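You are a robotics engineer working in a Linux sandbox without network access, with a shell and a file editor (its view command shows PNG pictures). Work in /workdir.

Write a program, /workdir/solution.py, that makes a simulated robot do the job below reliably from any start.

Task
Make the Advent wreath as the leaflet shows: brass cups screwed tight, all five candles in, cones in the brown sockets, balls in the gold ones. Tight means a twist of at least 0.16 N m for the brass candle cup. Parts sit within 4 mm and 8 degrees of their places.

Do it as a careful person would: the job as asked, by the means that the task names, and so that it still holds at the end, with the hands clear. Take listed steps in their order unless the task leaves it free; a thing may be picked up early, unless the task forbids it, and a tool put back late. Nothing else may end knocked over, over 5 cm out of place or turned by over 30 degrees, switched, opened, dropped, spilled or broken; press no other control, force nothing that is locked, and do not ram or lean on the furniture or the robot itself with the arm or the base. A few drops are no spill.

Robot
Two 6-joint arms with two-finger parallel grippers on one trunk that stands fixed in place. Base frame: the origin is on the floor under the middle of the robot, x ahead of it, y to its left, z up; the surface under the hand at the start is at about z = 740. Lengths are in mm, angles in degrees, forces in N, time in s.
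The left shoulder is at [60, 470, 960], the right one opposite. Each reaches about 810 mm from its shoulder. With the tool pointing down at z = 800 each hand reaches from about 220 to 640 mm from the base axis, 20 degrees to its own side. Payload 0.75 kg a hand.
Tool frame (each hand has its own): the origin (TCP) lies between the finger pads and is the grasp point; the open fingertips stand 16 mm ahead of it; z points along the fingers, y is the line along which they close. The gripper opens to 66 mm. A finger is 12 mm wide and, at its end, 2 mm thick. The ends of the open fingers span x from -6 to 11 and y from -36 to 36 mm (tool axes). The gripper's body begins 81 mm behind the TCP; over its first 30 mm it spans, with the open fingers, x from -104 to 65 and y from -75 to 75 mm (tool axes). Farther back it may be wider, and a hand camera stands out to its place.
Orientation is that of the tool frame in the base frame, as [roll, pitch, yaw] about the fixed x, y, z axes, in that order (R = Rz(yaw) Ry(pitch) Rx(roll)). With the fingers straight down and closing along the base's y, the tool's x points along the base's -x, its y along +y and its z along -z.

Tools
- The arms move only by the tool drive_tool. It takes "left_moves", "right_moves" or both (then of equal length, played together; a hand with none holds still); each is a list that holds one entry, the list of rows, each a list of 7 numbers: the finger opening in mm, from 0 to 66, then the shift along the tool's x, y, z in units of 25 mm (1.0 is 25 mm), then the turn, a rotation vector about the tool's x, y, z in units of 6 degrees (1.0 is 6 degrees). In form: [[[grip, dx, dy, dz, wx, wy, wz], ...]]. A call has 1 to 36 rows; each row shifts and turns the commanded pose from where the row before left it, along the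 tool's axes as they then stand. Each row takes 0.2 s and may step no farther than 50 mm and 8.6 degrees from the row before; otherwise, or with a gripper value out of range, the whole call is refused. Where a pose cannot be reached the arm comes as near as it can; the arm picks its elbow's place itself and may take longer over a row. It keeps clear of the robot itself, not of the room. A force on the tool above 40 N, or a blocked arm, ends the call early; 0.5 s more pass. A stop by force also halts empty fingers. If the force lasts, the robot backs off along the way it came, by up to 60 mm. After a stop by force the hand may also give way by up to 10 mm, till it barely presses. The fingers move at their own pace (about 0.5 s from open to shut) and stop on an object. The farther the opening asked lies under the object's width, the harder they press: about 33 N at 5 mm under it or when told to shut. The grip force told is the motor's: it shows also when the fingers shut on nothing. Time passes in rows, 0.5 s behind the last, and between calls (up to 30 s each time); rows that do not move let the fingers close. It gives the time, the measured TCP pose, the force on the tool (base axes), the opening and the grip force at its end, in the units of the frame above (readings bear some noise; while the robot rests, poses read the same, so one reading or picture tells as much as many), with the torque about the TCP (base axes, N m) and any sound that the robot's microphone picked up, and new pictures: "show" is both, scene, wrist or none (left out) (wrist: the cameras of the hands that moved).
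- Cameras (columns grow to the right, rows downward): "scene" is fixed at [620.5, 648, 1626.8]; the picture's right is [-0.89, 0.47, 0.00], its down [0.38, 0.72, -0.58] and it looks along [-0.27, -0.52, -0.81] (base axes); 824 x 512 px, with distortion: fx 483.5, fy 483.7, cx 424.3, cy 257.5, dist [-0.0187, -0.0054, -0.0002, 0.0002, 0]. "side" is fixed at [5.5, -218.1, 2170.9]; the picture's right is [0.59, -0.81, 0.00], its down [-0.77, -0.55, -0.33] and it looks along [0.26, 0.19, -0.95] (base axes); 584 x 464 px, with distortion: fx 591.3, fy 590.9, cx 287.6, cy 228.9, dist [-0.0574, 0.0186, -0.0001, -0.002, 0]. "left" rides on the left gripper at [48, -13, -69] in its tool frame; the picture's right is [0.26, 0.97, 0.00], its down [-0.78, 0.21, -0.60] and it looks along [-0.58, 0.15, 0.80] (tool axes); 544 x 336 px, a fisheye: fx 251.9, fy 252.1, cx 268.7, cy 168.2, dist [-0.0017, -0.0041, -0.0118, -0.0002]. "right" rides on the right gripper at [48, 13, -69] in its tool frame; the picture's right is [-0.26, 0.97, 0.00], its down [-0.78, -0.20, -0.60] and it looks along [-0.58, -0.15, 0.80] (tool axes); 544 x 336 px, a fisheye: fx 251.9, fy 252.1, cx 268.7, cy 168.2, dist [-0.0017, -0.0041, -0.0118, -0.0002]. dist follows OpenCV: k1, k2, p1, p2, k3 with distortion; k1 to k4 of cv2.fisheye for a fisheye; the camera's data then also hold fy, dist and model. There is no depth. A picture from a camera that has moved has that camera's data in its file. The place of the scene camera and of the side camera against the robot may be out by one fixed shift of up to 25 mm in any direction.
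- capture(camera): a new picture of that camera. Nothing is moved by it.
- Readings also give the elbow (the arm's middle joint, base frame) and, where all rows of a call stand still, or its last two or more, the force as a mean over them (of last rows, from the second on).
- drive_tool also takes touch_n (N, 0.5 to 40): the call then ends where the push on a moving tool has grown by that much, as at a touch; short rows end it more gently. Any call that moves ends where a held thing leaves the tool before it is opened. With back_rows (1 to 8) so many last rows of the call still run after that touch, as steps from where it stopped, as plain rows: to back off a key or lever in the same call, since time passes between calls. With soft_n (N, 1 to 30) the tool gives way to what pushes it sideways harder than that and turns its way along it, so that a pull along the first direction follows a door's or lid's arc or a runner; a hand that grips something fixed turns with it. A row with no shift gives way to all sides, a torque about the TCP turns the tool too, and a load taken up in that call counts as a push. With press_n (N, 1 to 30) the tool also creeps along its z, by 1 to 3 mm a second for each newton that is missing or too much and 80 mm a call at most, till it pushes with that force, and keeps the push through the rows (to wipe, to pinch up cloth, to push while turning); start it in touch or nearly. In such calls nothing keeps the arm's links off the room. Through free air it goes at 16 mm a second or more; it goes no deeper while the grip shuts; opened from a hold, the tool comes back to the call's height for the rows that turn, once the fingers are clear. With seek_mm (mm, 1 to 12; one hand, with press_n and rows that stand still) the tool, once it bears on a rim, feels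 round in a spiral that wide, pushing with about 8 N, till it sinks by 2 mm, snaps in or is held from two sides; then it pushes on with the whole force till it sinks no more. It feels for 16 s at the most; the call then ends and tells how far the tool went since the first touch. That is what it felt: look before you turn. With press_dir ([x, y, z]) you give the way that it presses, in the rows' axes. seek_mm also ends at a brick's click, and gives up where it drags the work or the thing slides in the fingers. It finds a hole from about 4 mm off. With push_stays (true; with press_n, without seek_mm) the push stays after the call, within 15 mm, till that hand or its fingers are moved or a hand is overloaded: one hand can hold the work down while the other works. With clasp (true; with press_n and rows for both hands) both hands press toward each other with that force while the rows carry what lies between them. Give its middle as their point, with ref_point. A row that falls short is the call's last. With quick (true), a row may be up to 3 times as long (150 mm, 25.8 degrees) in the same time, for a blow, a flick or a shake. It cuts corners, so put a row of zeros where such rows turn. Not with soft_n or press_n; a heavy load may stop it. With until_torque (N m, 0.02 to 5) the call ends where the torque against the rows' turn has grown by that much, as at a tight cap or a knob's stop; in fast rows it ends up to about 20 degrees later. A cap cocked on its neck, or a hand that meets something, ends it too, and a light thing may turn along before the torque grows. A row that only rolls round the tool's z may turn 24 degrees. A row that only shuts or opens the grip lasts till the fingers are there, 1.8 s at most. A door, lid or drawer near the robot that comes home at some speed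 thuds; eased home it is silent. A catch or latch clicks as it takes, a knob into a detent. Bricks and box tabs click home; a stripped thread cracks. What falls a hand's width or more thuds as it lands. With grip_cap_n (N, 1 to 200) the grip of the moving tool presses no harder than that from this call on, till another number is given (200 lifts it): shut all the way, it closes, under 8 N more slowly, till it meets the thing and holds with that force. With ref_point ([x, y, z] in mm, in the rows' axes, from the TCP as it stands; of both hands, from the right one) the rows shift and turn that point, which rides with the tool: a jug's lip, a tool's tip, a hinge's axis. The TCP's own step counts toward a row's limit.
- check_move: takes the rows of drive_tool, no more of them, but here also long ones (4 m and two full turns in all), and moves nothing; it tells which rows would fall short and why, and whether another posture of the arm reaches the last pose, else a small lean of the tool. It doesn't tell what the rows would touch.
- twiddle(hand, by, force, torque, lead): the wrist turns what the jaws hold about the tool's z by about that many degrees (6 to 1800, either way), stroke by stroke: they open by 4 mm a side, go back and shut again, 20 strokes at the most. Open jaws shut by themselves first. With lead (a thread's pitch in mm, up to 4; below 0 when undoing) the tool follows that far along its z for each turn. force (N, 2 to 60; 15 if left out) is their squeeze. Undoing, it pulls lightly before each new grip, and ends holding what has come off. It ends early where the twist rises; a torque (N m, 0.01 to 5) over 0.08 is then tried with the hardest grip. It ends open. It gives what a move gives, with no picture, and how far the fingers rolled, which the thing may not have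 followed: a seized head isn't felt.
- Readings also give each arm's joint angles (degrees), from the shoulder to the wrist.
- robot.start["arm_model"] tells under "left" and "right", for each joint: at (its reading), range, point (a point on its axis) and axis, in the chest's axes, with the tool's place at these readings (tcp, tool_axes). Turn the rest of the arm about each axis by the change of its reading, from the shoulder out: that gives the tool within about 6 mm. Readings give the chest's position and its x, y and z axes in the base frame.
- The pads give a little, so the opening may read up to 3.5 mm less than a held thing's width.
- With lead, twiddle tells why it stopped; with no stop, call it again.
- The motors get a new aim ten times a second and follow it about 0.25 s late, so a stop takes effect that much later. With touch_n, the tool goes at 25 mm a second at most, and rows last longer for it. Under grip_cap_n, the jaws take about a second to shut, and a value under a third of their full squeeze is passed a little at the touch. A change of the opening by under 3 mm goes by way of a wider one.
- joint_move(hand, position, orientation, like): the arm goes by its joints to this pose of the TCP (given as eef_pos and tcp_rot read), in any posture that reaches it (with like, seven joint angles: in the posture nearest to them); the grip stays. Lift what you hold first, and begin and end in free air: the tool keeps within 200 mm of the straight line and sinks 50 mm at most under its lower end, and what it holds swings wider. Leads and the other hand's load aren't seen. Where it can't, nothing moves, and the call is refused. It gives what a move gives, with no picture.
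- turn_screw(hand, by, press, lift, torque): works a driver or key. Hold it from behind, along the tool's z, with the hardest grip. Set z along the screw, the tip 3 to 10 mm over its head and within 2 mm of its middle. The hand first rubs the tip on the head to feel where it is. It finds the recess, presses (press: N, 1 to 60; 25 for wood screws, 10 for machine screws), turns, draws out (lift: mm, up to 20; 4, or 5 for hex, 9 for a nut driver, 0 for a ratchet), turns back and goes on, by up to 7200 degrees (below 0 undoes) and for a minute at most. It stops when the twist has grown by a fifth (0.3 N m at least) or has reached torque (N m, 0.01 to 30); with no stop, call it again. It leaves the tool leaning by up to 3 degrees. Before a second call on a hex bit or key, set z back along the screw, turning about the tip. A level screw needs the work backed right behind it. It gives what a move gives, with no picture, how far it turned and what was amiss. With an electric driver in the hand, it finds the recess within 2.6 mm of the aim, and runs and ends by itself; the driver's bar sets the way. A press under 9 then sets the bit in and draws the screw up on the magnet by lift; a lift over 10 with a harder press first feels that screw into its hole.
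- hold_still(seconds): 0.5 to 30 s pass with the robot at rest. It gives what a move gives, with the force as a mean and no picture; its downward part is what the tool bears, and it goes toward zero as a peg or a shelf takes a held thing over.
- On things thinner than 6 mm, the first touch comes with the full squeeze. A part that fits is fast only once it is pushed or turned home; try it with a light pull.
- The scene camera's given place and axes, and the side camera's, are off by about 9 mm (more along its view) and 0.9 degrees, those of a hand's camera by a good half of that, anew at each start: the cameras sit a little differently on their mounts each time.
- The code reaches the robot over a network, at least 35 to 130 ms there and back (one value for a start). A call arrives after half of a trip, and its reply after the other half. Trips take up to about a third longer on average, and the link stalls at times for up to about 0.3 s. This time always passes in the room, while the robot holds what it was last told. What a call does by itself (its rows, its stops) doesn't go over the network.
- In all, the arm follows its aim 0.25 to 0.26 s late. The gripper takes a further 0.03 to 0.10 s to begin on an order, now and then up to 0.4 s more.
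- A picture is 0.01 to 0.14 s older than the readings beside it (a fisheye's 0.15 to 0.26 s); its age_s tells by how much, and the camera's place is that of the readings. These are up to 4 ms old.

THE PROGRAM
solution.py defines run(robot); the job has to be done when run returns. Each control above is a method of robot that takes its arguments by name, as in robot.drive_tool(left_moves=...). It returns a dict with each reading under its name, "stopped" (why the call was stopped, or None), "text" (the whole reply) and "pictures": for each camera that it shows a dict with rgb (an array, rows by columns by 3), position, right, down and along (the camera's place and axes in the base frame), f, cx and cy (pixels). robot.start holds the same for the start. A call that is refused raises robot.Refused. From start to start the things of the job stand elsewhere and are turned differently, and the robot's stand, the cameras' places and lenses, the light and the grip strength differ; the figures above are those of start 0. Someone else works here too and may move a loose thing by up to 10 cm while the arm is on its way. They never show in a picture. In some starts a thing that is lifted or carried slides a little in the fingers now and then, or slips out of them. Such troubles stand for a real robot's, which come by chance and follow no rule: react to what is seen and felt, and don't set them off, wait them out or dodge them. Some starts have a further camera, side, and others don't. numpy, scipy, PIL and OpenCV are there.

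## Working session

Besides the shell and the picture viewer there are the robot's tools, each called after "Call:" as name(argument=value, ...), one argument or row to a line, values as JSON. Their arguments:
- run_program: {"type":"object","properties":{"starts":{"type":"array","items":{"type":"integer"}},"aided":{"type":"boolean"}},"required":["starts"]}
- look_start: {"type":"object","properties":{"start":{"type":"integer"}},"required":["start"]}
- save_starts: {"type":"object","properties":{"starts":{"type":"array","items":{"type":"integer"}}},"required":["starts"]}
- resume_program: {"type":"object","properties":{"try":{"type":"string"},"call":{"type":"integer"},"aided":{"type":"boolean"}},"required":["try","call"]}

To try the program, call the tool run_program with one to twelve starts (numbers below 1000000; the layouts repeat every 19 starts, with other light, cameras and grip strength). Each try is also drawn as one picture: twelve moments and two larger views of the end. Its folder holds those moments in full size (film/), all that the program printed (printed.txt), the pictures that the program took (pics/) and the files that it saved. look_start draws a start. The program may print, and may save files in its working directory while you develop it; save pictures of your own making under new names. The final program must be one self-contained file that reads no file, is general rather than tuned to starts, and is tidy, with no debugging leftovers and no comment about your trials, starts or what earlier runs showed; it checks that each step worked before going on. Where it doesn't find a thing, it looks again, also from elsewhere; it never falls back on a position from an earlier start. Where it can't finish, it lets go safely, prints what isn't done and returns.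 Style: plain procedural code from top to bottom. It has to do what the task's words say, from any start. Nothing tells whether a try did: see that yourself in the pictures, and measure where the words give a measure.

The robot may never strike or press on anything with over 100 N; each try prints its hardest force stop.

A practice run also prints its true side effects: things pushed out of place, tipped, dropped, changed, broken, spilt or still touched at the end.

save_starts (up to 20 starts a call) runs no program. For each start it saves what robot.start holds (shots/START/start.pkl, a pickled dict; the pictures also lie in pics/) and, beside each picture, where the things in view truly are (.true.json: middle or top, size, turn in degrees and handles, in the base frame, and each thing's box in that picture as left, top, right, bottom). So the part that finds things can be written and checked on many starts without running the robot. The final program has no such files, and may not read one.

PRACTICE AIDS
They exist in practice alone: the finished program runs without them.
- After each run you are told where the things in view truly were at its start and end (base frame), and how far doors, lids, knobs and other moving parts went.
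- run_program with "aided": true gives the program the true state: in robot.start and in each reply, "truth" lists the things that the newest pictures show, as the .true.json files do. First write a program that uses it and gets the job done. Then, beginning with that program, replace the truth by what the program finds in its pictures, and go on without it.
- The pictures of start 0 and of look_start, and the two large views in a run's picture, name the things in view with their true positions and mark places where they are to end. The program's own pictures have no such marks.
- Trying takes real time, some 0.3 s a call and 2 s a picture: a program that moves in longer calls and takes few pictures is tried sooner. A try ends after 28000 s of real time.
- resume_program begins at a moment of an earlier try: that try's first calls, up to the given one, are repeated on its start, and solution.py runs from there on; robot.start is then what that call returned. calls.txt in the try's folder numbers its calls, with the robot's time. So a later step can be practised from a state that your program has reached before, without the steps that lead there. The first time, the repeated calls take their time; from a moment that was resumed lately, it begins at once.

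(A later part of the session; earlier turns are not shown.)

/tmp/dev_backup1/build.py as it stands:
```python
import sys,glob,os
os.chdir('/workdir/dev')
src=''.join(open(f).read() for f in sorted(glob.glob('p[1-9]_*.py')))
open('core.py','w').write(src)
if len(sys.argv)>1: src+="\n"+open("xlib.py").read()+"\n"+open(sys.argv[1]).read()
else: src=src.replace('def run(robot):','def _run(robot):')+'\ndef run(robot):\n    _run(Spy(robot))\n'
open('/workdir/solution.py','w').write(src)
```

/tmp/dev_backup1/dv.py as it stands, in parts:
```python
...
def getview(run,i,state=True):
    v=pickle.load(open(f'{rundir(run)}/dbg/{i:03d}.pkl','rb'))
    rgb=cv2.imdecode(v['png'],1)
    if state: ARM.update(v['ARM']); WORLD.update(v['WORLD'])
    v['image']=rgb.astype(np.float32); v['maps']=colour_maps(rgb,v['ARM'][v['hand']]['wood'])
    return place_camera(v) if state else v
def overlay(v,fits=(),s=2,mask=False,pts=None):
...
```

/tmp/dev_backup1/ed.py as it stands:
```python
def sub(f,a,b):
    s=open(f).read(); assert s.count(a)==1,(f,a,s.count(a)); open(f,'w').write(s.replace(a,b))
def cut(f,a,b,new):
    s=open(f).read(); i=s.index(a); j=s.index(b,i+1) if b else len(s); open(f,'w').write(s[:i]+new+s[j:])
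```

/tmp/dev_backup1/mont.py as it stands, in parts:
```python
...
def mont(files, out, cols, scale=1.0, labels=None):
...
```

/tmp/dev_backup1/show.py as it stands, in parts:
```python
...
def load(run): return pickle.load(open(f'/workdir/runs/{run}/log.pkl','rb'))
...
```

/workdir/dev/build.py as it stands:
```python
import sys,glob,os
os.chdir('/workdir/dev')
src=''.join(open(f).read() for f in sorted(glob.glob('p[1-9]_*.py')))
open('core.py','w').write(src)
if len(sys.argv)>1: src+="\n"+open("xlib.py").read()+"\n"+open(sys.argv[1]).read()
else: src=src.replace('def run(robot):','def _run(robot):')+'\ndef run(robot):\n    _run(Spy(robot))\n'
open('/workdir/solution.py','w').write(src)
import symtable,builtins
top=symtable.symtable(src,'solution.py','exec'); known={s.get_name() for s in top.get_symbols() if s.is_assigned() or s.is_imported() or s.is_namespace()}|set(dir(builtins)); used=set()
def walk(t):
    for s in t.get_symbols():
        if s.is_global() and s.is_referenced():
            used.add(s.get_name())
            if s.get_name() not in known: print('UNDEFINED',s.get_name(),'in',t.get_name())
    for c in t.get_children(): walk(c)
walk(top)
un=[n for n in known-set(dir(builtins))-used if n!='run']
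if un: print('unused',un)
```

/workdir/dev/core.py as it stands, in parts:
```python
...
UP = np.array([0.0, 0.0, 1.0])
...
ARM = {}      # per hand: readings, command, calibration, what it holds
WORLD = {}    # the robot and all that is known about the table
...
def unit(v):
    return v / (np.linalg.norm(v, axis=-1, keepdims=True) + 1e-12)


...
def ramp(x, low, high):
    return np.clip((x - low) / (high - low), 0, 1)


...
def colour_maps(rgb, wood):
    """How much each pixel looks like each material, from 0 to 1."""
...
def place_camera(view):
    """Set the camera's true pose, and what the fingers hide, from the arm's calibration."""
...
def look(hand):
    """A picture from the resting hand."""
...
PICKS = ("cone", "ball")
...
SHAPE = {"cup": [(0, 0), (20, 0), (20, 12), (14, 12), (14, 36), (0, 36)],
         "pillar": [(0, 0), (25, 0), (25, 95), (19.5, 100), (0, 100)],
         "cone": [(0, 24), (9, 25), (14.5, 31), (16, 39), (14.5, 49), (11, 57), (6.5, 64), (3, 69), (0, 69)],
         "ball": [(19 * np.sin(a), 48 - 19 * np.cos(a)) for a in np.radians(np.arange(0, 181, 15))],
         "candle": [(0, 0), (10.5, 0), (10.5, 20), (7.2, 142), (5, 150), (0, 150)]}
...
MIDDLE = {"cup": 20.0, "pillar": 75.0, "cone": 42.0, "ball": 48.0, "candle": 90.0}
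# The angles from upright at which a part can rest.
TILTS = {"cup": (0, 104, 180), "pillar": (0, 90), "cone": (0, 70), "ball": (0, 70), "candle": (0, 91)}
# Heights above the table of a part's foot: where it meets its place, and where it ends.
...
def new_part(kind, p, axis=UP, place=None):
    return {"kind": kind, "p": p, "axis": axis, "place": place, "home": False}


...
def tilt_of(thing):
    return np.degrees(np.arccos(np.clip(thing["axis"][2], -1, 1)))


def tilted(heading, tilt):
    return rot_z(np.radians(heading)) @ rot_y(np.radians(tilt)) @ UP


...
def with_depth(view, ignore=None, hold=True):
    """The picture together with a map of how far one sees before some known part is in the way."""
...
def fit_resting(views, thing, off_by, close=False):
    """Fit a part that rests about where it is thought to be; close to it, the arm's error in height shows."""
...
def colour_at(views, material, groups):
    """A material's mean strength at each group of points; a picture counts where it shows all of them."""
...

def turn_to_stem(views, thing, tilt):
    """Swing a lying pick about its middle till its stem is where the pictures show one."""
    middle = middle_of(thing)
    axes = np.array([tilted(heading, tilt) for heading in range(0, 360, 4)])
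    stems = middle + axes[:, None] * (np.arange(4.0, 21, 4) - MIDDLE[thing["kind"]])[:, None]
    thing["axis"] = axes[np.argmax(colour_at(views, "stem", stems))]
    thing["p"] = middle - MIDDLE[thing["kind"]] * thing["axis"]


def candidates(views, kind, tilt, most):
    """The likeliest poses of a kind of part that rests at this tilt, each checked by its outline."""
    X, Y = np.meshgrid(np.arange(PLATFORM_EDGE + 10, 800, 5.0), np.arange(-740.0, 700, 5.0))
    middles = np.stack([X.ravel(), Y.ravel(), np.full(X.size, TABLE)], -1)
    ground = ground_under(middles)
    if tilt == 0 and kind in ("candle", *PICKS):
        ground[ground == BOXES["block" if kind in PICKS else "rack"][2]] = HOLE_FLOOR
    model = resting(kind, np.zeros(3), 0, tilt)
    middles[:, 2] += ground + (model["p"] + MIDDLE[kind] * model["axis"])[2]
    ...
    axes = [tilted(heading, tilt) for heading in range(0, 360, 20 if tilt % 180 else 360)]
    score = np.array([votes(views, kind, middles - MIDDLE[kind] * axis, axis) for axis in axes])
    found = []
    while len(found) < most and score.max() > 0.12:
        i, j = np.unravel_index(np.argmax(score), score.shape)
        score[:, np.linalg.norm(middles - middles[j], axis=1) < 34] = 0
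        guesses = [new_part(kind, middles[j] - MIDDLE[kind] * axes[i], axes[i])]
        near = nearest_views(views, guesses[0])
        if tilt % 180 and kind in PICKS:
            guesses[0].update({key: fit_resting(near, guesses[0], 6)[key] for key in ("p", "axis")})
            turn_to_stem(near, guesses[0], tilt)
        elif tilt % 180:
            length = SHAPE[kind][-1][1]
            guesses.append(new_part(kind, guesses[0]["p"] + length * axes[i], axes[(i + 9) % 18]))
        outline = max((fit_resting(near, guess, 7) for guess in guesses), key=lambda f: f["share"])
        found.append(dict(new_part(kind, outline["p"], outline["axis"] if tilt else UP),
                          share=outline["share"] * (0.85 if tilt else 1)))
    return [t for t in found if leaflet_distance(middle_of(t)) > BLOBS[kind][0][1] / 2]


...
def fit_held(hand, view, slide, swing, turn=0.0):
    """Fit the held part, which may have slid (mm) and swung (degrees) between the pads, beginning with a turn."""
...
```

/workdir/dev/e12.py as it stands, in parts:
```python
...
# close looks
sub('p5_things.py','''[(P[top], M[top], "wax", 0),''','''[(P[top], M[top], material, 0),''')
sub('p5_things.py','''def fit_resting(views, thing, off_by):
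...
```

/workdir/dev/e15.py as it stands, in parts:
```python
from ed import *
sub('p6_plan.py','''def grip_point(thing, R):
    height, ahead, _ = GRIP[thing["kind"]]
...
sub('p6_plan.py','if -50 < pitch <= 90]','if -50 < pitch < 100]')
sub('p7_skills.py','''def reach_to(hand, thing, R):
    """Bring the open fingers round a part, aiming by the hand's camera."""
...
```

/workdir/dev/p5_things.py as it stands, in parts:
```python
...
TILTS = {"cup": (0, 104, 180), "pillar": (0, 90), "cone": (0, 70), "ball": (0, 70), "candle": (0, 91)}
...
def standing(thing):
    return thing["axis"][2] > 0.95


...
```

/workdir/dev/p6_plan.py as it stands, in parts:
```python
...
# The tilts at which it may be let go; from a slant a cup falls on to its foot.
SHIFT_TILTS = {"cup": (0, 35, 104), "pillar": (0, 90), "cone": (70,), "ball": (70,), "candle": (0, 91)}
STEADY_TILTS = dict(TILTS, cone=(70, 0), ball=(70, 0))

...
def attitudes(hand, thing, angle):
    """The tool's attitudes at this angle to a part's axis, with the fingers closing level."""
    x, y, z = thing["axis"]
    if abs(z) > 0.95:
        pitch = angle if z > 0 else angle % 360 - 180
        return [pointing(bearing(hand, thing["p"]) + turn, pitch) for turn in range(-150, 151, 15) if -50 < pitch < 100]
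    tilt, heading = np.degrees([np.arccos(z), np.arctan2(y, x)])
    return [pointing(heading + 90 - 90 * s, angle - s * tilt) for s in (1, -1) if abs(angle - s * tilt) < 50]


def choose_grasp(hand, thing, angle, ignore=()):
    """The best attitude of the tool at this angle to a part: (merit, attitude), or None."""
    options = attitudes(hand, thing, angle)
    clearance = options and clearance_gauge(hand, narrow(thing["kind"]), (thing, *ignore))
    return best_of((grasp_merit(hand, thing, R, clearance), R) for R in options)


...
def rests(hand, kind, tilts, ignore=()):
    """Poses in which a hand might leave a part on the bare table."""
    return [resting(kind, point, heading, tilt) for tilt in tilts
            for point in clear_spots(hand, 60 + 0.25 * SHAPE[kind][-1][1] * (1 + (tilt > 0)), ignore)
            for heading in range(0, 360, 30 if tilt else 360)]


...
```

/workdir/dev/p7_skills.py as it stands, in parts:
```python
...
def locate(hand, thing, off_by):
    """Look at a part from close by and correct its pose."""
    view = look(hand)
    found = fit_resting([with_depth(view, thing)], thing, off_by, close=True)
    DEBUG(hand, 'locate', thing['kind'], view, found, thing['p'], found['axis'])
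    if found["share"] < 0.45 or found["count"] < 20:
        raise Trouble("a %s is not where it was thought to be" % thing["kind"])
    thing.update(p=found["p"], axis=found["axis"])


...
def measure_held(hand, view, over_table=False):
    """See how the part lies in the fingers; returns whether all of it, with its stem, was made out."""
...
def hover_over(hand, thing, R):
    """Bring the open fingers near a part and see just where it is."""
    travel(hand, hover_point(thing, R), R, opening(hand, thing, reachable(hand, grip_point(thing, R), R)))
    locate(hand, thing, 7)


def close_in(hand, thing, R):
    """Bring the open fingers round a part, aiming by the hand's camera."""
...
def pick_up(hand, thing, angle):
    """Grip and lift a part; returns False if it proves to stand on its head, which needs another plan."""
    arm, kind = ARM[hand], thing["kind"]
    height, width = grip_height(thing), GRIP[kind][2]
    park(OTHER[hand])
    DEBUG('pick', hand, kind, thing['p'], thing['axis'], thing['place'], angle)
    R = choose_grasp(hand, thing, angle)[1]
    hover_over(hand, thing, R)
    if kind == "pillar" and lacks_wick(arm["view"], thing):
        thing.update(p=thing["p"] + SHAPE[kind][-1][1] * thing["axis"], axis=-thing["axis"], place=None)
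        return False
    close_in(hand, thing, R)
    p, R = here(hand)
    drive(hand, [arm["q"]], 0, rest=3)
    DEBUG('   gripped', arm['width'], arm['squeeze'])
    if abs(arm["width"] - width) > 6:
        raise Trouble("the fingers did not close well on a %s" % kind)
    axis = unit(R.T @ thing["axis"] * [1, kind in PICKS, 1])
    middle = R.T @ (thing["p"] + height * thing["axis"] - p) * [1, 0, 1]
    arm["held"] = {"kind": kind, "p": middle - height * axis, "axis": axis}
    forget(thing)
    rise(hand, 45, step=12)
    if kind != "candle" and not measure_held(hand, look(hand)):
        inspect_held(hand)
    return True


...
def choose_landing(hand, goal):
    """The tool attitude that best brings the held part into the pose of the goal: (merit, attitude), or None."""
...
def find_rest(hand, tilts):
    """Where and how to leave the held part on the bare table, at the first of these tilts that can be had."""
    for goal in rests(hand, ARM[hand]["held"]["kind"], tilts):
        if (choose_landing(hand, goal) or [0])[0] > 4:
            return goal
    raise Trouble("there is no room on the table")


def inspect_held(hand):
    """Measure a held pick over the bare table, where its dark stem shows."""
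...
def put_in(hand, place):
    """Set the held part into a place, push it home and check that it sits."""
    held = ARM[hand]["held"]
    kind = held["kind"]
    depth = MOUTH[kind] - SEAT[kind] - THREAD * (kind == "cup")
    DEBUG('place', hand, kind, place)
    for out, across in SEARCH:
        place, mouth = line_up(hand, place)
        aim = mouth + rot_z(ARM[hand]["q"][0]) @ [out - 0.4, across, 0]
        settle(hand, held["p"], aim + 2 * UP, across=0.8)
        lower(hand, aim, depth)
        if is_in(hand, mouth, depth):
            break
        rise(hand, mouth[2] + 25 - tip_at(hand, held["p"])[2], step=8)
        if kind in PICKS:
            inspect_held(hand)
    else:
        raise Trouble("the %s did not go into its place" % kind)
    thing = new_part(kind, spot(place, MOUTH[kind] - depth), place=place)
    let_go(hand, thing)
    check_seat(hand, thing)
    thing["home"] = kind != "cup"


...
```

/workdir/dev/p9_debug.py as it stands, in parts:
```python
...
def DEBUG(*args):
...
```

View /workdir/v/m1.png

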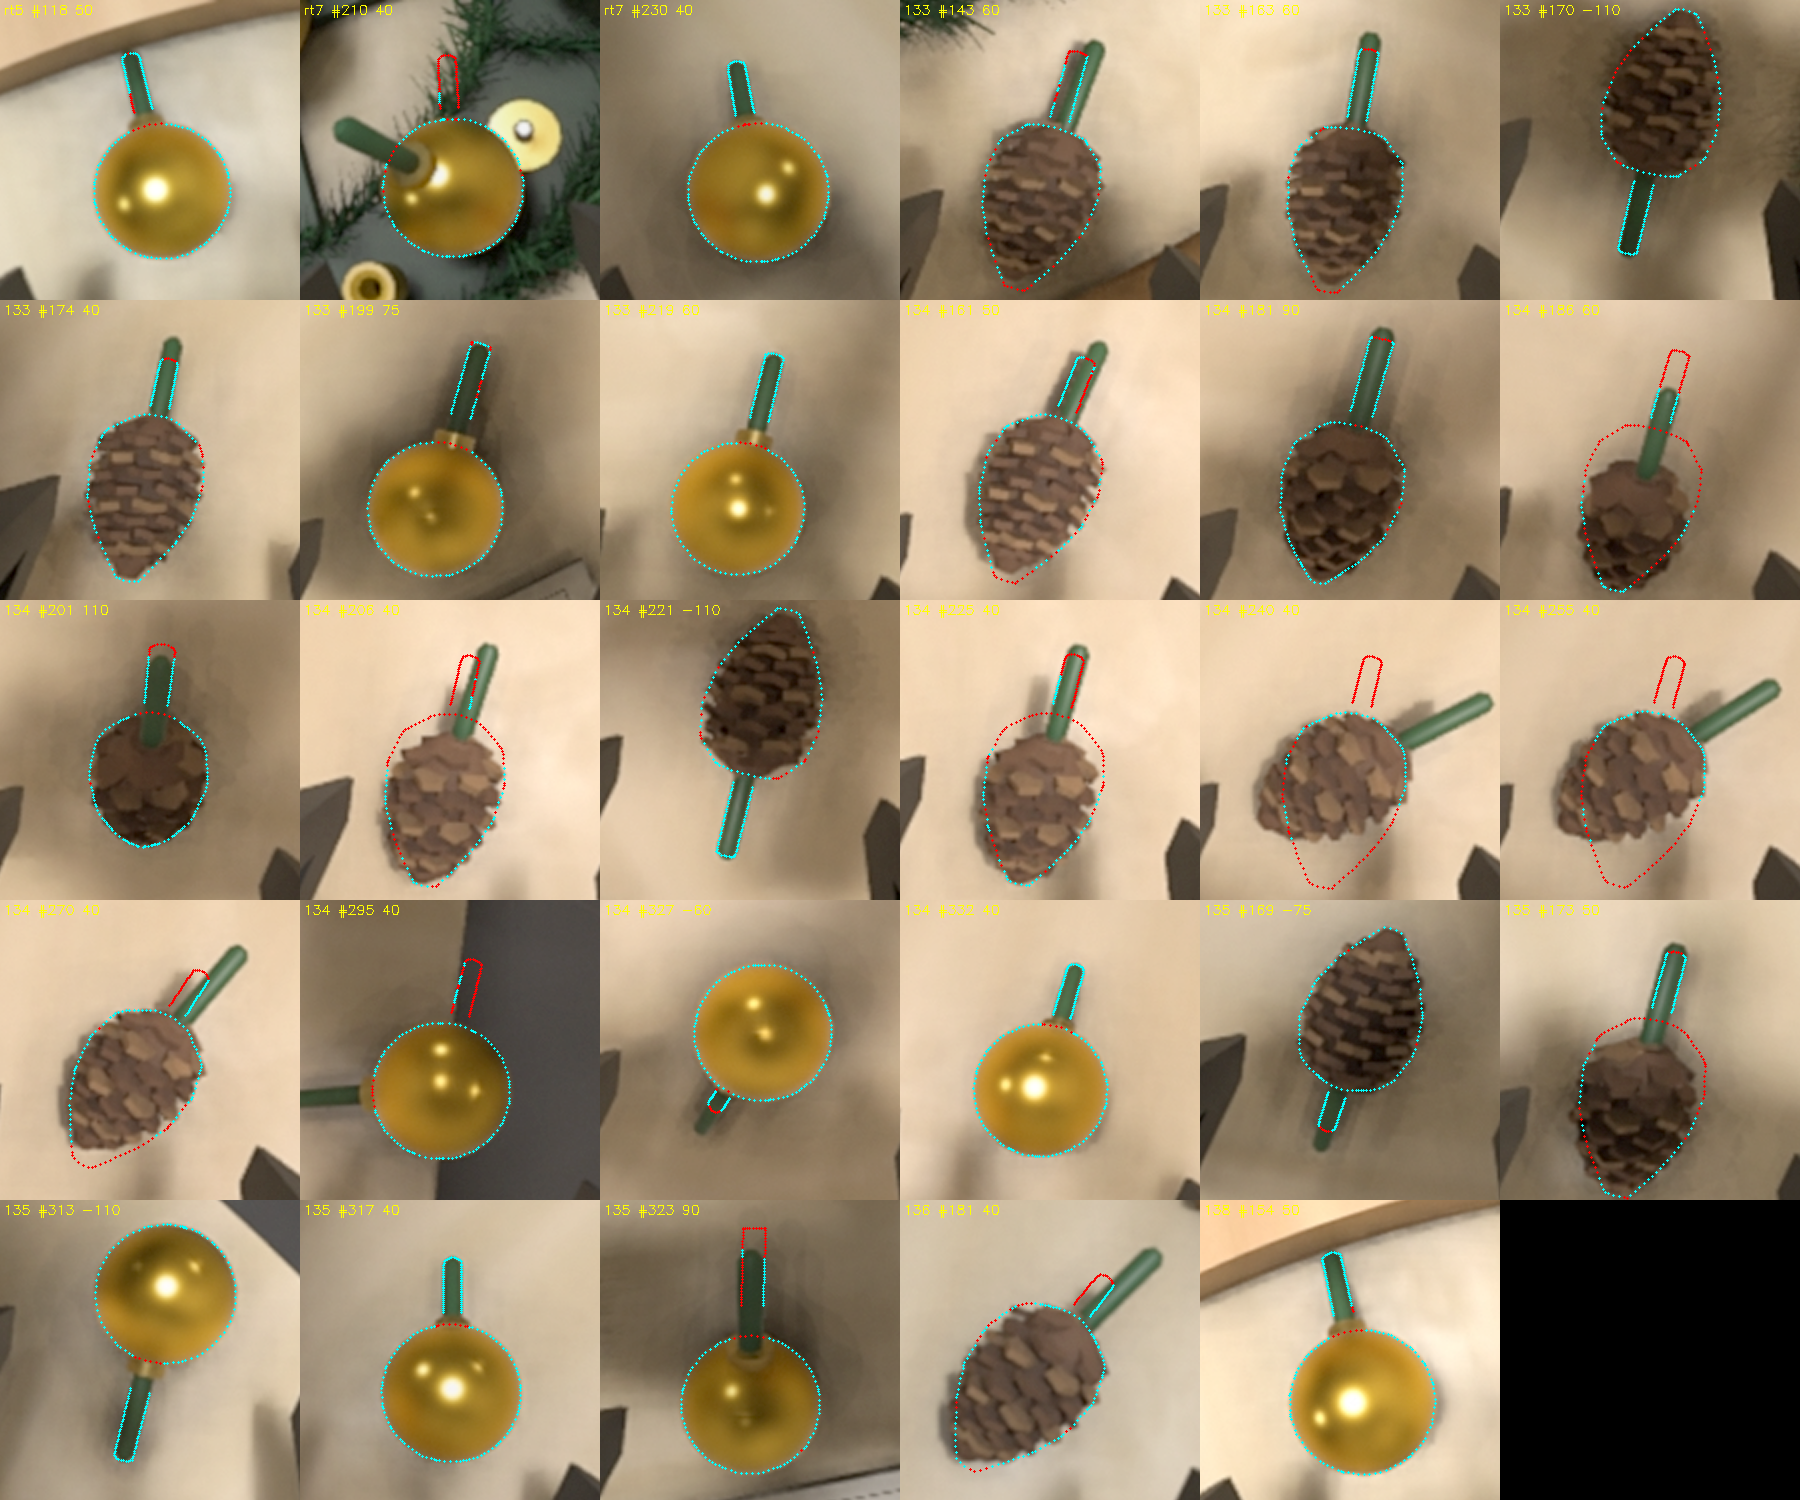

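```bash
cd /workdir/dev; cat ed.py; cp -r /workdir/dev /workdir/dev_bak_0230 2>/dev/null; cat > e16.py <<'E'
from ed import *
sub('p5_things.py','"cone": (0, 70), "ball": (0, 70), "candle": (0, 91)}','"cone": (0, 86, 111), "ball": (0, 70), "candle": (0, 91)}')
cut('p5_things.py','def turn_to_stem(','def candidates(','''def fit_lying(views, thing, off_by, tilts):
    """Fit a pick that has fallen over: at the best of these tilts, with its stem where the pictures show one."""
    kind, fits = thing["kind"], [fit_resting(views, thing, off_by)]
    middle = fits[0]["p"] + MIDDLE[kind] * fits[0]["axis"]
    for tilt in tilts:
        axes = np.array([tilted(heading, tilt) for heading in range(0, 360, 4)])
        stems = middle + axes[:, None] * (np.arange(4.0, 21, 4) - MIDDLE[kind])[:, None]
        side = 8 * unit(np.cross(axes, UP))[:, None]
        beside = np.maximum(colour_at(views, "stem", stems + side), colour_at(views, "stem", stems - side))
        axis = axes[np.argmax(colour_at(views, "stem", stems) - beside)]
        fits.append(fit_resting(views, new_part(kind, middle - MIDDLE[kind] * axis, axis), off_by))
    return max(fits, key=lambda f: f["share"])


''')
cut('p5_things.py','''        if tilt % 180 and kind in PICKS:
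            guesses[0].update''','''        found.append(dict(new_part(kind, outline["p"]''','''        if tilt % 180 and kind not in PICKS:
            guesses.append(new_part(kind, guesses[0]["p"] + SHAPE[kind][-1][1] * axes[i], axes[(i + 9) % 18]))
        outline = max((fit_lying(near, guess, 7, [tilt]) if tilt and kind in PICKS else fit_resting(near, guess, 7)
                       for guess in guesses), key=lambda f: f["share"])
''')
E
python3 e16.py; python3 build.py; cat > l2.py <<'E'
import sys,pickle
from dv import *
import core
core.DEBUG=lambda *a:None
L=[o for o in pickle.load(open('/tmp/lying.pkl','rb')) if o[2]==0]
ims=[];lab=[]
for o in L[int(sys.argv[1]):int(sys.argv[2])]:
    v=getview(o[0],o[1])
    th=min([t for t in WORLD['things'] if t['kind']==o[3]],key=lambda t:np.linalg.norm(t['p']-o[4]))
    f=fit_lying([with_depth(v,th)],th,7,(70,86,111,135))
    im=overlay(v,[f],2)
    c=f['uv'].mean(0)*2; x=int(np.clip(c[0]-150,0,im.shape[1]-300)); y=int(np.clip(c[1]-150,0,im.shape[0]-300))
    ims.append(im[y:y+300,x:x+300]); lab.append('%s #%d %d t%.0f s%.2f'%(o[0][-3:],o[1],o[6],tilt_of(f),f['share']))
mont(ims,'/workdir/v/m1.png',6,0.8,lab)
E
python3 l2.py 0 29
```

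```text
def sub(f,a,b):
    s=open(f).read(); assert s.count(a)==1,(f,a,s.count(a)); open(f,'w').write(s.replace(a,b))
def cut(f,a,b,new):
    s=open(f).read(); i=s.index(a); j=s.index(b,i+1) if b else len(s); open(f,'w').write(s[:i]+new+s[j:])
unused ['SOUNDS', 'slices', '_time']
```

View /workdir/v/m1.png

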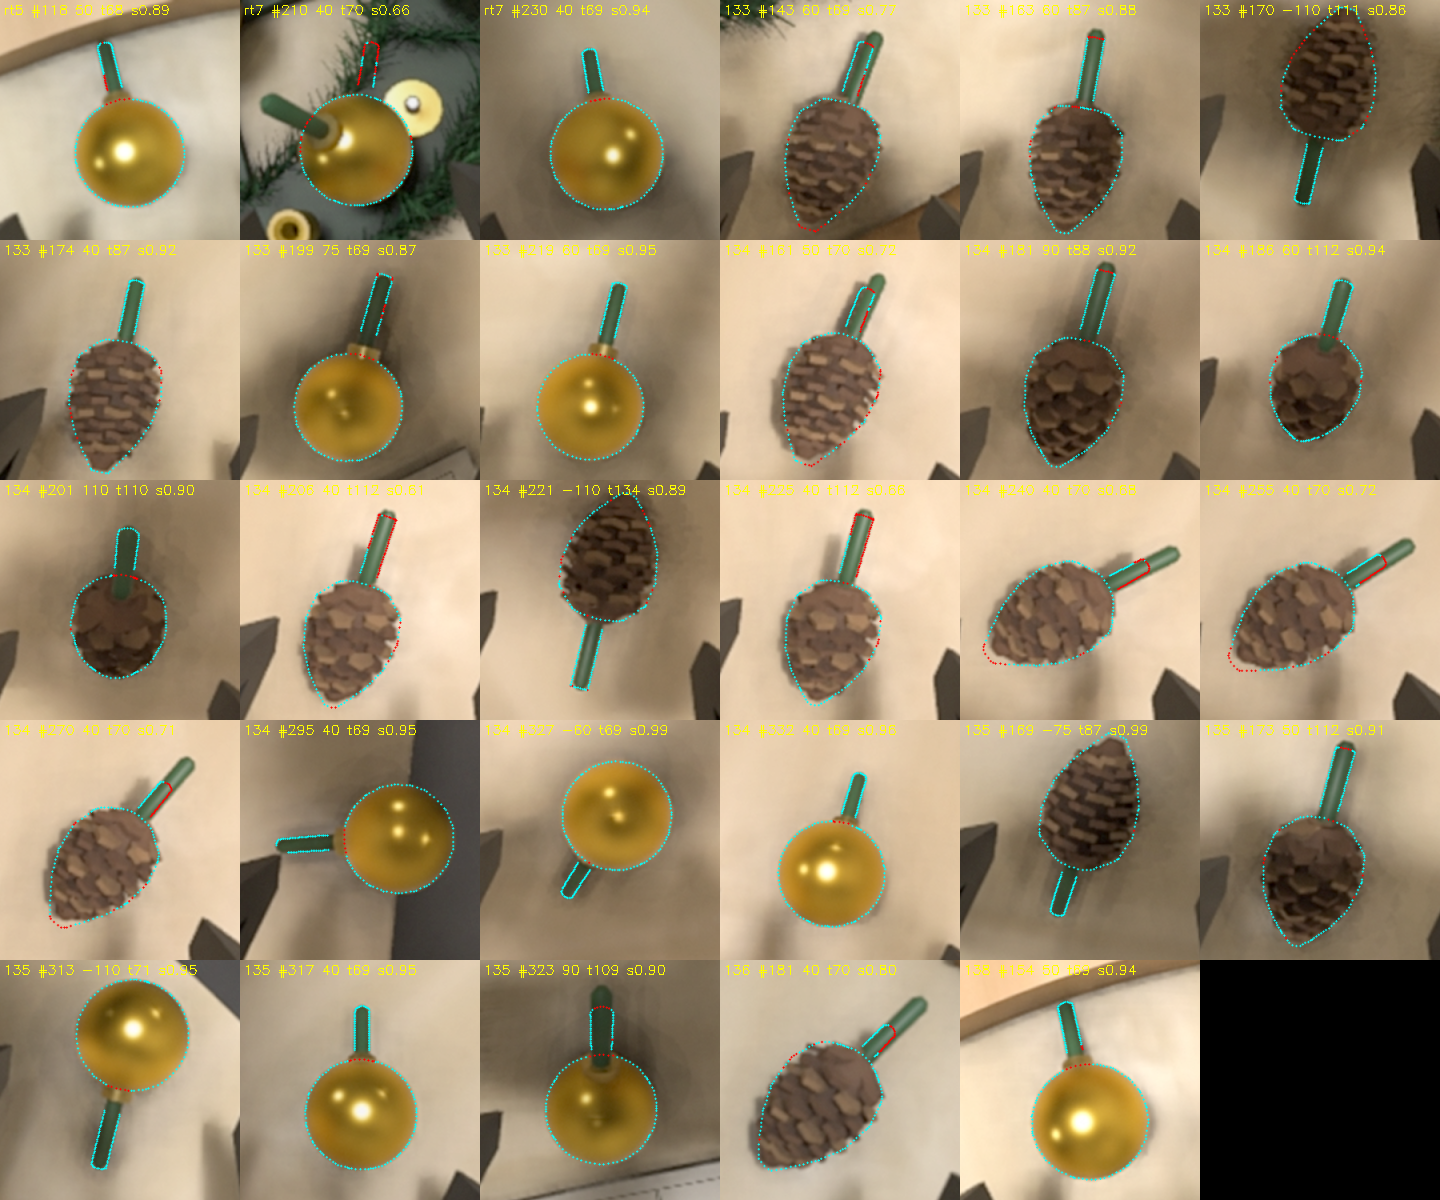

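```bash
cd /workdir/dev; sed -n 1,96p p3_vision.py
```

```text
# ---------------------------------------------------------------- pictures

# Corners of one finger: tool x, distance outward from its pad, tool z.
FINGER = np.array([(9, 0, 17.5), (-0.5, 0, 17), (9, 2, 17), (-0.5, 2, 17), (-15, 0, -45), (22, 0, -45),
                   (20, 16, -28), (-12, 16, -28), (22, 40, -45), (-20, 40, -45), (-22, 0, -80), (25, 0, -80),
                   (25, 42, -80), (-22, 42, -80)], float)


def project(view, points):
    """Fisheye pixel positions of points in the base frame."""
    Q = (np.asarray(points, float) - view["c"]) @ view["R"]
    r = np.hypot(Q[..., 0], Q[..., 1]) + 1e-9
    angle = np.arctan2(r, Q[..., 2])
    a2, d = np.minimum(angle, 1.35) ** 2, view["dist"]
    s = angle * (1 + a2 * (d[0] + a2 * (d[1] + a2 * (d[2] + a2 * d[3])))) / r
    return np.stack([view["cx"] + view["f"] * Q[..., 0] * s, view["cy"] + view["fy"] * Q[..., 1] * s], -1)


def sample(image, uv, border=cv2.BORDER_CONSTANT):
    uv = np.asarray(uv, np.float32)
    return cv2.remap(image, uv[..., 0], uv[..., 1], cv2.INTER_LINEAR, borderMode=border)


def ramp(x, low, high):
    return np.clip((x - low) / (high - low), 0, 1)


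def table_colour(rgb):
    """The wood's colour in this camera, as a reference for white balance and brightness."""
    x = rgb[::3, ::3].reshape(-1, 3).astype(float) + 1
    warm, yellow = np.log(x[:, 0] / x[:, 1]), np.log(x[:, 1] / x[:, 2])
    wood = (x[:, 1] > 60) & (warm > -0.03) & (warm < 0.4) & (yellow > 0.13) & (yellow < 0.6)
    return np.median(x[wood], 0) if wood.sum() > 100 else np.array([170.0, 148.0, 115.0])


def colour_maps(rgb, wood):
    """How much each pixel looks like each material, from 0 to 1."""
    x = cv2.GaussianBlur(rgb.astype(np.float32), (0, 0), 0.7) / np.float32(wood) + 0.05
    warm, yellow, light = np.log(x[..., 0] / x[..., 1]), np.log(x[..., 1] / x[..., 2]), x.mean(2)
    gold = ramp(yellow, 0.1, 0.45) * ramp(warm, -0.2, -0.05) * ramp(warm, 0.7, 0.45)
    green = ramp(warm, -0.12, -0.3)
    return {"gold": gold,
            "shiny": np.maximum(gold, ramp(light, 0.5, 0.9) * ramp(warm, -0.3, -0.15)),
            "brown": ramp(warm, -0.12, 0.18),
            "green": green * ramp(light, 0.9, 0.6),
            "stem": ramp(light, 0.5, 0.25) * ramp(warm, 0.0, -0.12),
            "cone": ramp(warm - 0.3 * (light - 0.35), 0.03, 0.14) * ramp(yellow, 0.55, 0.35) * ramp(warm, 0.7, 0.5),
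            "red": ramp(warm, 0.45, 0.8),
            "rose": ramp(warm - 0.6 * yellow, 0.04, 0.22),
            "timber": ramp(warm, 0.06, 0.13) * ramp(warm, 0.6, 0.45) * ramp(yellow, 0.45, 0.3) * ramp(light, 0.45, 0.6),
            "wax": ramp(warm + yellow, 0.08, -0.2) * ramp(light, 0.3, 0.5) * ramp(warm, -0.3, -0.2),
            "card": ramp(yellow, -0.05, -0.13) * ramp(light, 0.35, 0.55)}


def paint(view, mask, points, value, grow=0):
    """Fill the picture of the convex hull of these points."""
    pairs = points[:, None] + (points[None] - points[:, None]) * np.linspace(0, 0.5, 5)[:, None, None, None]
    uv = project(view, pairs.reshape(-1, 3) if len(points) < 20 else points)
    hull = cv2.convexHull(np.clip(uv, -2000, 2000).round().astype(np.int32))
    cv2.fillConvexPoly(mask, hull, float(value))
    if grow:
        cv2.polylines(mask, [hull], True, float(value), 2 * grow)


def place_camera(view):
    """Set the camera's true pose, and what the fingers hide, from the arm's calibration."""
    arm = ARM[view["hand"]]
    view["tool"] = p, R = forward(view["hand"], view["q"] + arm["offset"])
    view["c"], view["R"] = p + R @ arm["camera"][0], R @ arm["camera"][1]
    rows, columns = view["image"].shape[:2]
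    free = np.zeros((rows, columns), np.uint8)
    cv2.circle(free, (columns // 2, rows // 2), columns // 2 - 12, 1, -1)
    free[:3] = free[-3:] = 0
    for side in (1, -1):
        corners = FINGER * [1, side, 1] + [0, side * view["width"] / 2, 0]
        for part in (corners[:8], corners[4:]):
            paint(view, free, p + part @ R.T, 0, grow=2)
    view["free"] = free
    return view


def make_view(hand, picture, q, width):
    view = {key: picture[key] for key in ("f", "fy", "cx", "cy", "dist")}
    view.update(hand=hand, q=q.copy(), width=width, image=picture["rgb"].astype(np.float32),
                maps=colour_maps(picture["rgb"], ARM[hand]["wood"]))
    return place_camera(view)


def look(hand):
    """A picture from the resting hand."""
    arm = ARM[hand]
    drive(hand, [arm["q"]], rest=1)
    picture = WORLD["robot"].capture(camera=hand)["pictures"][hand]
    arm["view"] = make_view(hand, picture, arm["q"], arm["width"])
    return arm["view"]
```

```bash
cd /workdir/dev; cat > e17.py <<'E'
from ed import *
sub('p3_vision.py','"stem": ramp(light, 0.5, 0.25) * ramp(warm, 0.0, -0.12),','"stem": np.maximum(ramp(light, 0.5, 0.25) * ramp(warm, 0.0, -0.12), green),')
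E
cat > l3.py <<'E'
# regression of the held-pick measurement under a changed colour map
import sys,re,glob,pickle
from dv import *
import core
core.DEBUG=lambda *a:None
res={}
for d in sorted(glob.glob('/workdir/runs/019*'))+sorted(glob.glob('/workdir/runs/021*'))[:2]:
    run=d.split('/')[-1]; L=open(d+'/debug.txt').read().split('\n')
    for i,l in enumerate(L):
        m=re.match(r'c(\d+) t\d+ #(\d+) (\w+) held (cone|ball) ',l)
        if m and any('gripped' in x for x in L[max(0,i-6):i]) and not any(' held ' in x for x in L[max(0,i-3):i]):
            v=getview(run+'/'[:0],int(m[2])) if False else None
            v=pickle.load(open(f'{d}/dbg/{int(m[2]):03d}.pkl','rb')); rgb=cv2.imdecode(v['png'],1); ARM.update(v['ARM']); WORLD.update(v['WORLD'])
            v['image']=rgb.astype(np.float32); v['maps']=colour_maps(rgb,v['ARM'][v['hand']]['wood']); place_camera(v)
            f=fit_held(m[3],v,1.5,3.0); res[run,int(m[2])]=(f['whole'],f['count'],f['p'])
pickle.dump(res,open(sys.argv[1],'wb')); print(len(res),sum(r[0] for r in res.values()),np.mean([r[1] for r in res.values()]))
E
python3 l3.py /tmp/h0.pkl; python3 e17.py; python3 build.py; python3 l3.py /tmp/h1.pkl; python3 - <<'E'
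import pickle,numpy as np
a,b=(pickle.load(open(f'/tmp/h{i}.pkl','rb')) for i in (0,1))
d=np.array([np.linalg.norm(a[k][2]-b[k][2]) for k in a]); print(np.percentile(d,[50,90,99,100]))
for k in a:
    if a[k][0]!=b[k][0] or np.linalg.norm(a[k][2]-b[k][2])>0.5: print(k,a[k],b[k])
E
sed -i 's/(70,86,111,135)/TILTS[o[3]][1:]/' l2.py; python3 l2.py 0 29
```

```text
214 120 148.0373831775701
unused ['SOUNDS', '_time', 'slices']
214 119 147.48598130841123
[0.         0.03787148 0.86914171 1.69035253]
('019_start17', 103) (np.True_, 176, array([ 435.17016784, -175.41521293,  802.7496994 ])) (np.True_, 178, array([ 435.39030752, -174.69511856,  802.74292492]))
('019_start29', 137) (np.False_, 154, array([ 398.64942754, -129.80641423,  800.71588882])) (np.False_, 164, array([ 398.767153  , -128.90706002,  800.67543663]))
('019_start3', 131) (np.False_, 116, array([431.71830239,  58.37048162, 800.53848579])) (np.False_, 109, array([432.79164246,  59.66419584, 800.71607038]))
('019_start3', 158) (np.False_, 113, array([433.65634617,  57.94049627, 802.6050426 ])) (np.True_, 119, array([433.89332809,  57.82930882, 802.60984026]))
('019_start30', 112) (np.True_, 128, array([ 389.31267782, -232.58219239,  802.25530361])) (np.True_, 126, array([ 389.08166635, -233.04698932,  802.26570817]))
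('019_start31', 166) (np.False_, 128, array([ 513.72078544, -164.57481794,  804.24028576])) (np.False_, 117, array([ 514.20280762, -164.36943107,  804.21953288]))
('019_start4', 94) (np.True_, 157, array([ 408.69081314, -174.59423733,  801.05294648])) (np.False_, 140, array([ 409.5452078 , -174.83062166,  801.05426983]))
('019_start9', 305) (np.True_, 177, array([524.45138249, -41.60093455, 804.12125016])) (np.False_, 171, array([524.52776727, -41.12769912, 804.07033195]))
```

View /workdir/v/m1.png

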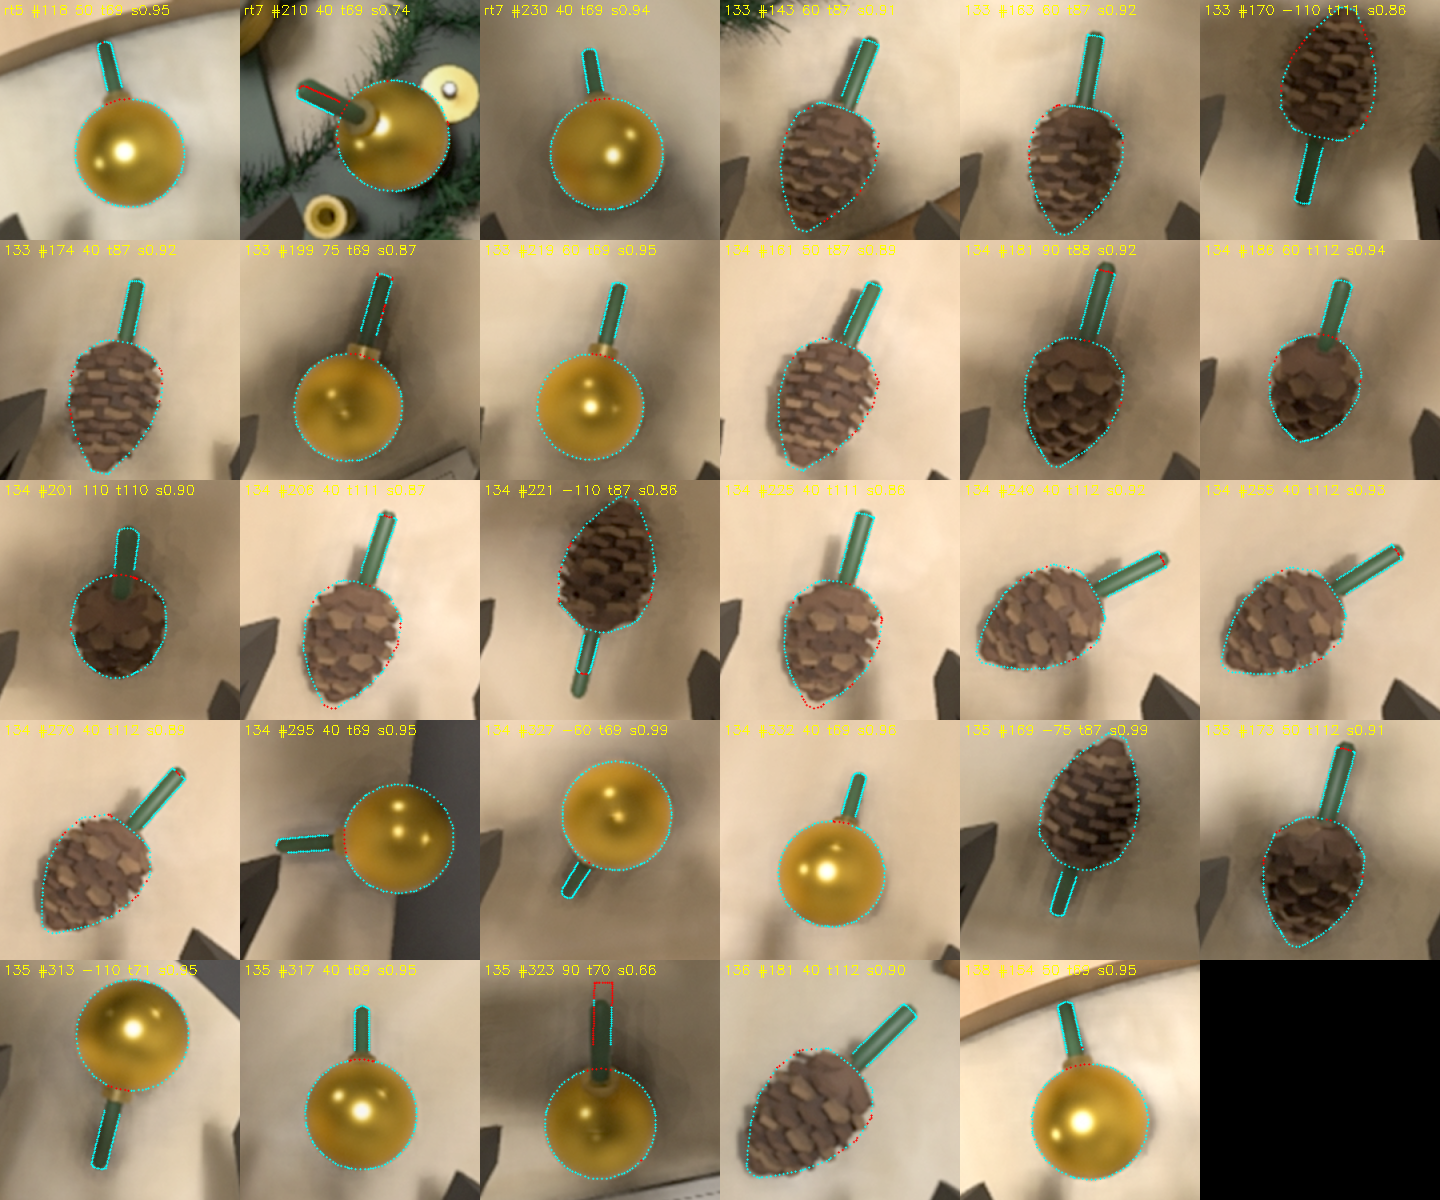

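```bash
cd /workdir/dev; cat > e18.py <<'E'
from ed import *
sub('p5_things.py','''        fits.append(fit_resting(views, new_part(kind, middle - MIDDLE[kind] * axis, axis), off_by))
    return max(fits, key=lambda f: f["share"])''','''        fits.append(fit_resting(views, new_part(kind, middle - MIDDLE[kind] * axis, axis), off_by))
    return max(fits, key=lambda f: f["share"] + 0.1 * any(abs(tilt_of(f) - tilt) < 8 for tilt in TILTS[kind]))''')
sub('p7_skills.py','''    found = fit_resting([with_depth(view, thing)], thing, off_by, close=True)
''','''    if thing["kind"] in PICKS and not standing(thing):
        found = fit_lying([with_depth(view, thing)], thing, off_by, (70, 86, 111, 135))
    else:
        found = fit_resting([with_depth(view, thing)], thing, off_by, close=True)
''')
sub('p7_skills.py','''returns False if it proves to stand on its head, which needs another plan."""''','''returns False if it proves to be turned otherwise than thought, which needs another plan."""''')
sub('p7_skills.py','''    R = choose_grasp(hand, thing, angle)[1]
    hover_over(hand, thing, R)
''','''    R, expected = choose_grasp(hand, thing, angle)[1], thing["axis"]
    hover_over(hand, thing, R)
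''')
sub('p7_skills.py','''place=None)
        return False
    close_in(hand, thing, R)
''','''place=None)
    if thing["axis"] @ expected < np.cos(np.radians(10)):
        thing["surprises"] = thing.get("surprises", 0) + 1
        if thing["surprises"] < 4:
            return False
    close_in(hand, thing, R)
''')
sub('p7_skills.py','''    if kind != "candle" and not measure_held(hand, look(hand)):
        inspect_held(hand)
    return True
''','''    return True
''')
sub('p7_skills.py','''    DEBUG('place', hand, kind, place)
''','''    if kind != "candle" and not measure_held(hand, look(hand)):
        inspect_held(hand)
    DEBUG('place', hand, kind, place)
''')
sub('p7_skills.py','''    for goal in rests(hand, ARM[hand]["held"]["kind"], tilts):
        if (choose_landing(hand, goal) or [0])[0] > 4:
            return goal
''','''    goals = rests(hand, ARM[hand]["held"]["kind"], tilts)
    for goal in goals + [dict(goal, p=goal["p"] + 10 * UP) for goal in goals]:
        if (choose_landing(hand, goal) or [0])[0] > 4:
            return goal
''')
sub('p6_plan.py','"cone": (70,), "ball": (70,), "candle": (0, 91)}','"cone": (86, 111), "ball": (70,), "candle": (0, 91)}')
sub('p6_plan.py','cone=(70, 0), ball=(70, 0))','cone=(86, 111, 0), ball=(70, 111, 0))')
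sub('p6_plan.py','if abs(angle - s * tilt) < 50]','if abs(angle - s * tilt) < 55]')
E
python3 e18.py; python3 build.py; for s in 133 135 136 138 140; do echo == $s; grep -E "TROUBLE no loose" ../runs/023_start$s/debug.txt | sed -n '1p;$p'; done; ./lg2 023_start140 0 3000 " part (candle|pillar)|TROUB|surveyed" | tail -12; ./lg2 023_start136 0 3000 " part (candle|pillar)|TROUB|surveyed" | tail -8;  ./lg2 023_start133 0 3000 " part (candle|pillar)|TROUB|surveyed" | tail -8
```

```text
unused ['slices', '_time', 'SOUNDS']
== 133
c1156 t1683  TROUBLE no loose ball is within reach
c1841 t2735  TROUBLE no loose candle is within reach
== 135
c990 t1396  TROUBLE no loose cone is within reach
c1220 t1754  TROUBLE no loose cone is within reach
== 136
== 138
c1114 t1554  TROUBLE no loose candle is within reach
c1382 t1958  TROUBLE no loose candle is within reach
== 140
c663 t942  TROUBLE no loose pillar is within reach
c941 t1376  TROUBLE no loose pillar is within reach
c941 part candle [591.41 -289.01 745.71] [0. 0. 1.] 0.99 0.81
c941 part pillar [236.36 -146.14 762.08] [0.18 0.98 0. ] 0.67 0.55
c941 #203 surveyed
c941 TROUBLE no loose pillar is within reach
c987 part candle [592.69 -288.75 745.68] [0. 0. 1.] 0.99 0.89
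c987 part candle [456.3 -380.21 740.2 ] [0. 0. 1.] 0.75 0.85
c987 part candle [603.36 -344.02 745.26] [0. 0. 1.] 0.99 0.83
c987 part candle [582.03 -234.47 745.88] [0. 0. 1.] 0.99 0.74
c987 part pillar [236.25 -146.31 761.27] [0.17 0.98 0.04] 0.55 0.39
c987 #217 surveyed
c1472 part pillar [235.8 -144.33 762.76] [0.18 0.98 0.02] 0.57 0.43
c1472 #304 surveyed
c1014 TROUBLE there is no room on the table
c1017 TROUBLE there is no room on the table
c1020 TROUBLE there is no room on the table
c1023 TROUBLE there is no room on the table
c1026 TROUBLE there is no room on the table
c1029 TROUBLE there is no room on the table
c1032 TROUBLE there is no room on the table
c1034 TROUBLE there is no room on the table
c1795 TROUBLE no loose candle is within reach
c1841 part candle [271.33 -149.12 749.82] [-0.14 -0.99 -0.01] 0.79 0.89
c1841 #416 surveyed
c1841 TROUBLE no loose candle is within reach
c1887 part candle [271.44 -149.07 750.72] [-0.14 -0.99 -0.01] 0.82 0.85
c1887 #430 surveyed
c1931 part candle [273.32 -137.49 745.82] [-0.15 -0.99 0.01] 0.67 0.72
c1931 #444 surveyed
```

```bash
cd /workdir/dev; echo "{s:('cone','ball','cone') for s in range(141,149)}" > topple.txt; echo "{s:('cone','ball') for s in range(141,149)}" > steps.txt; python3 build.py
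```

```text
unused ['slices', '_time', 'SOUNDS']
```

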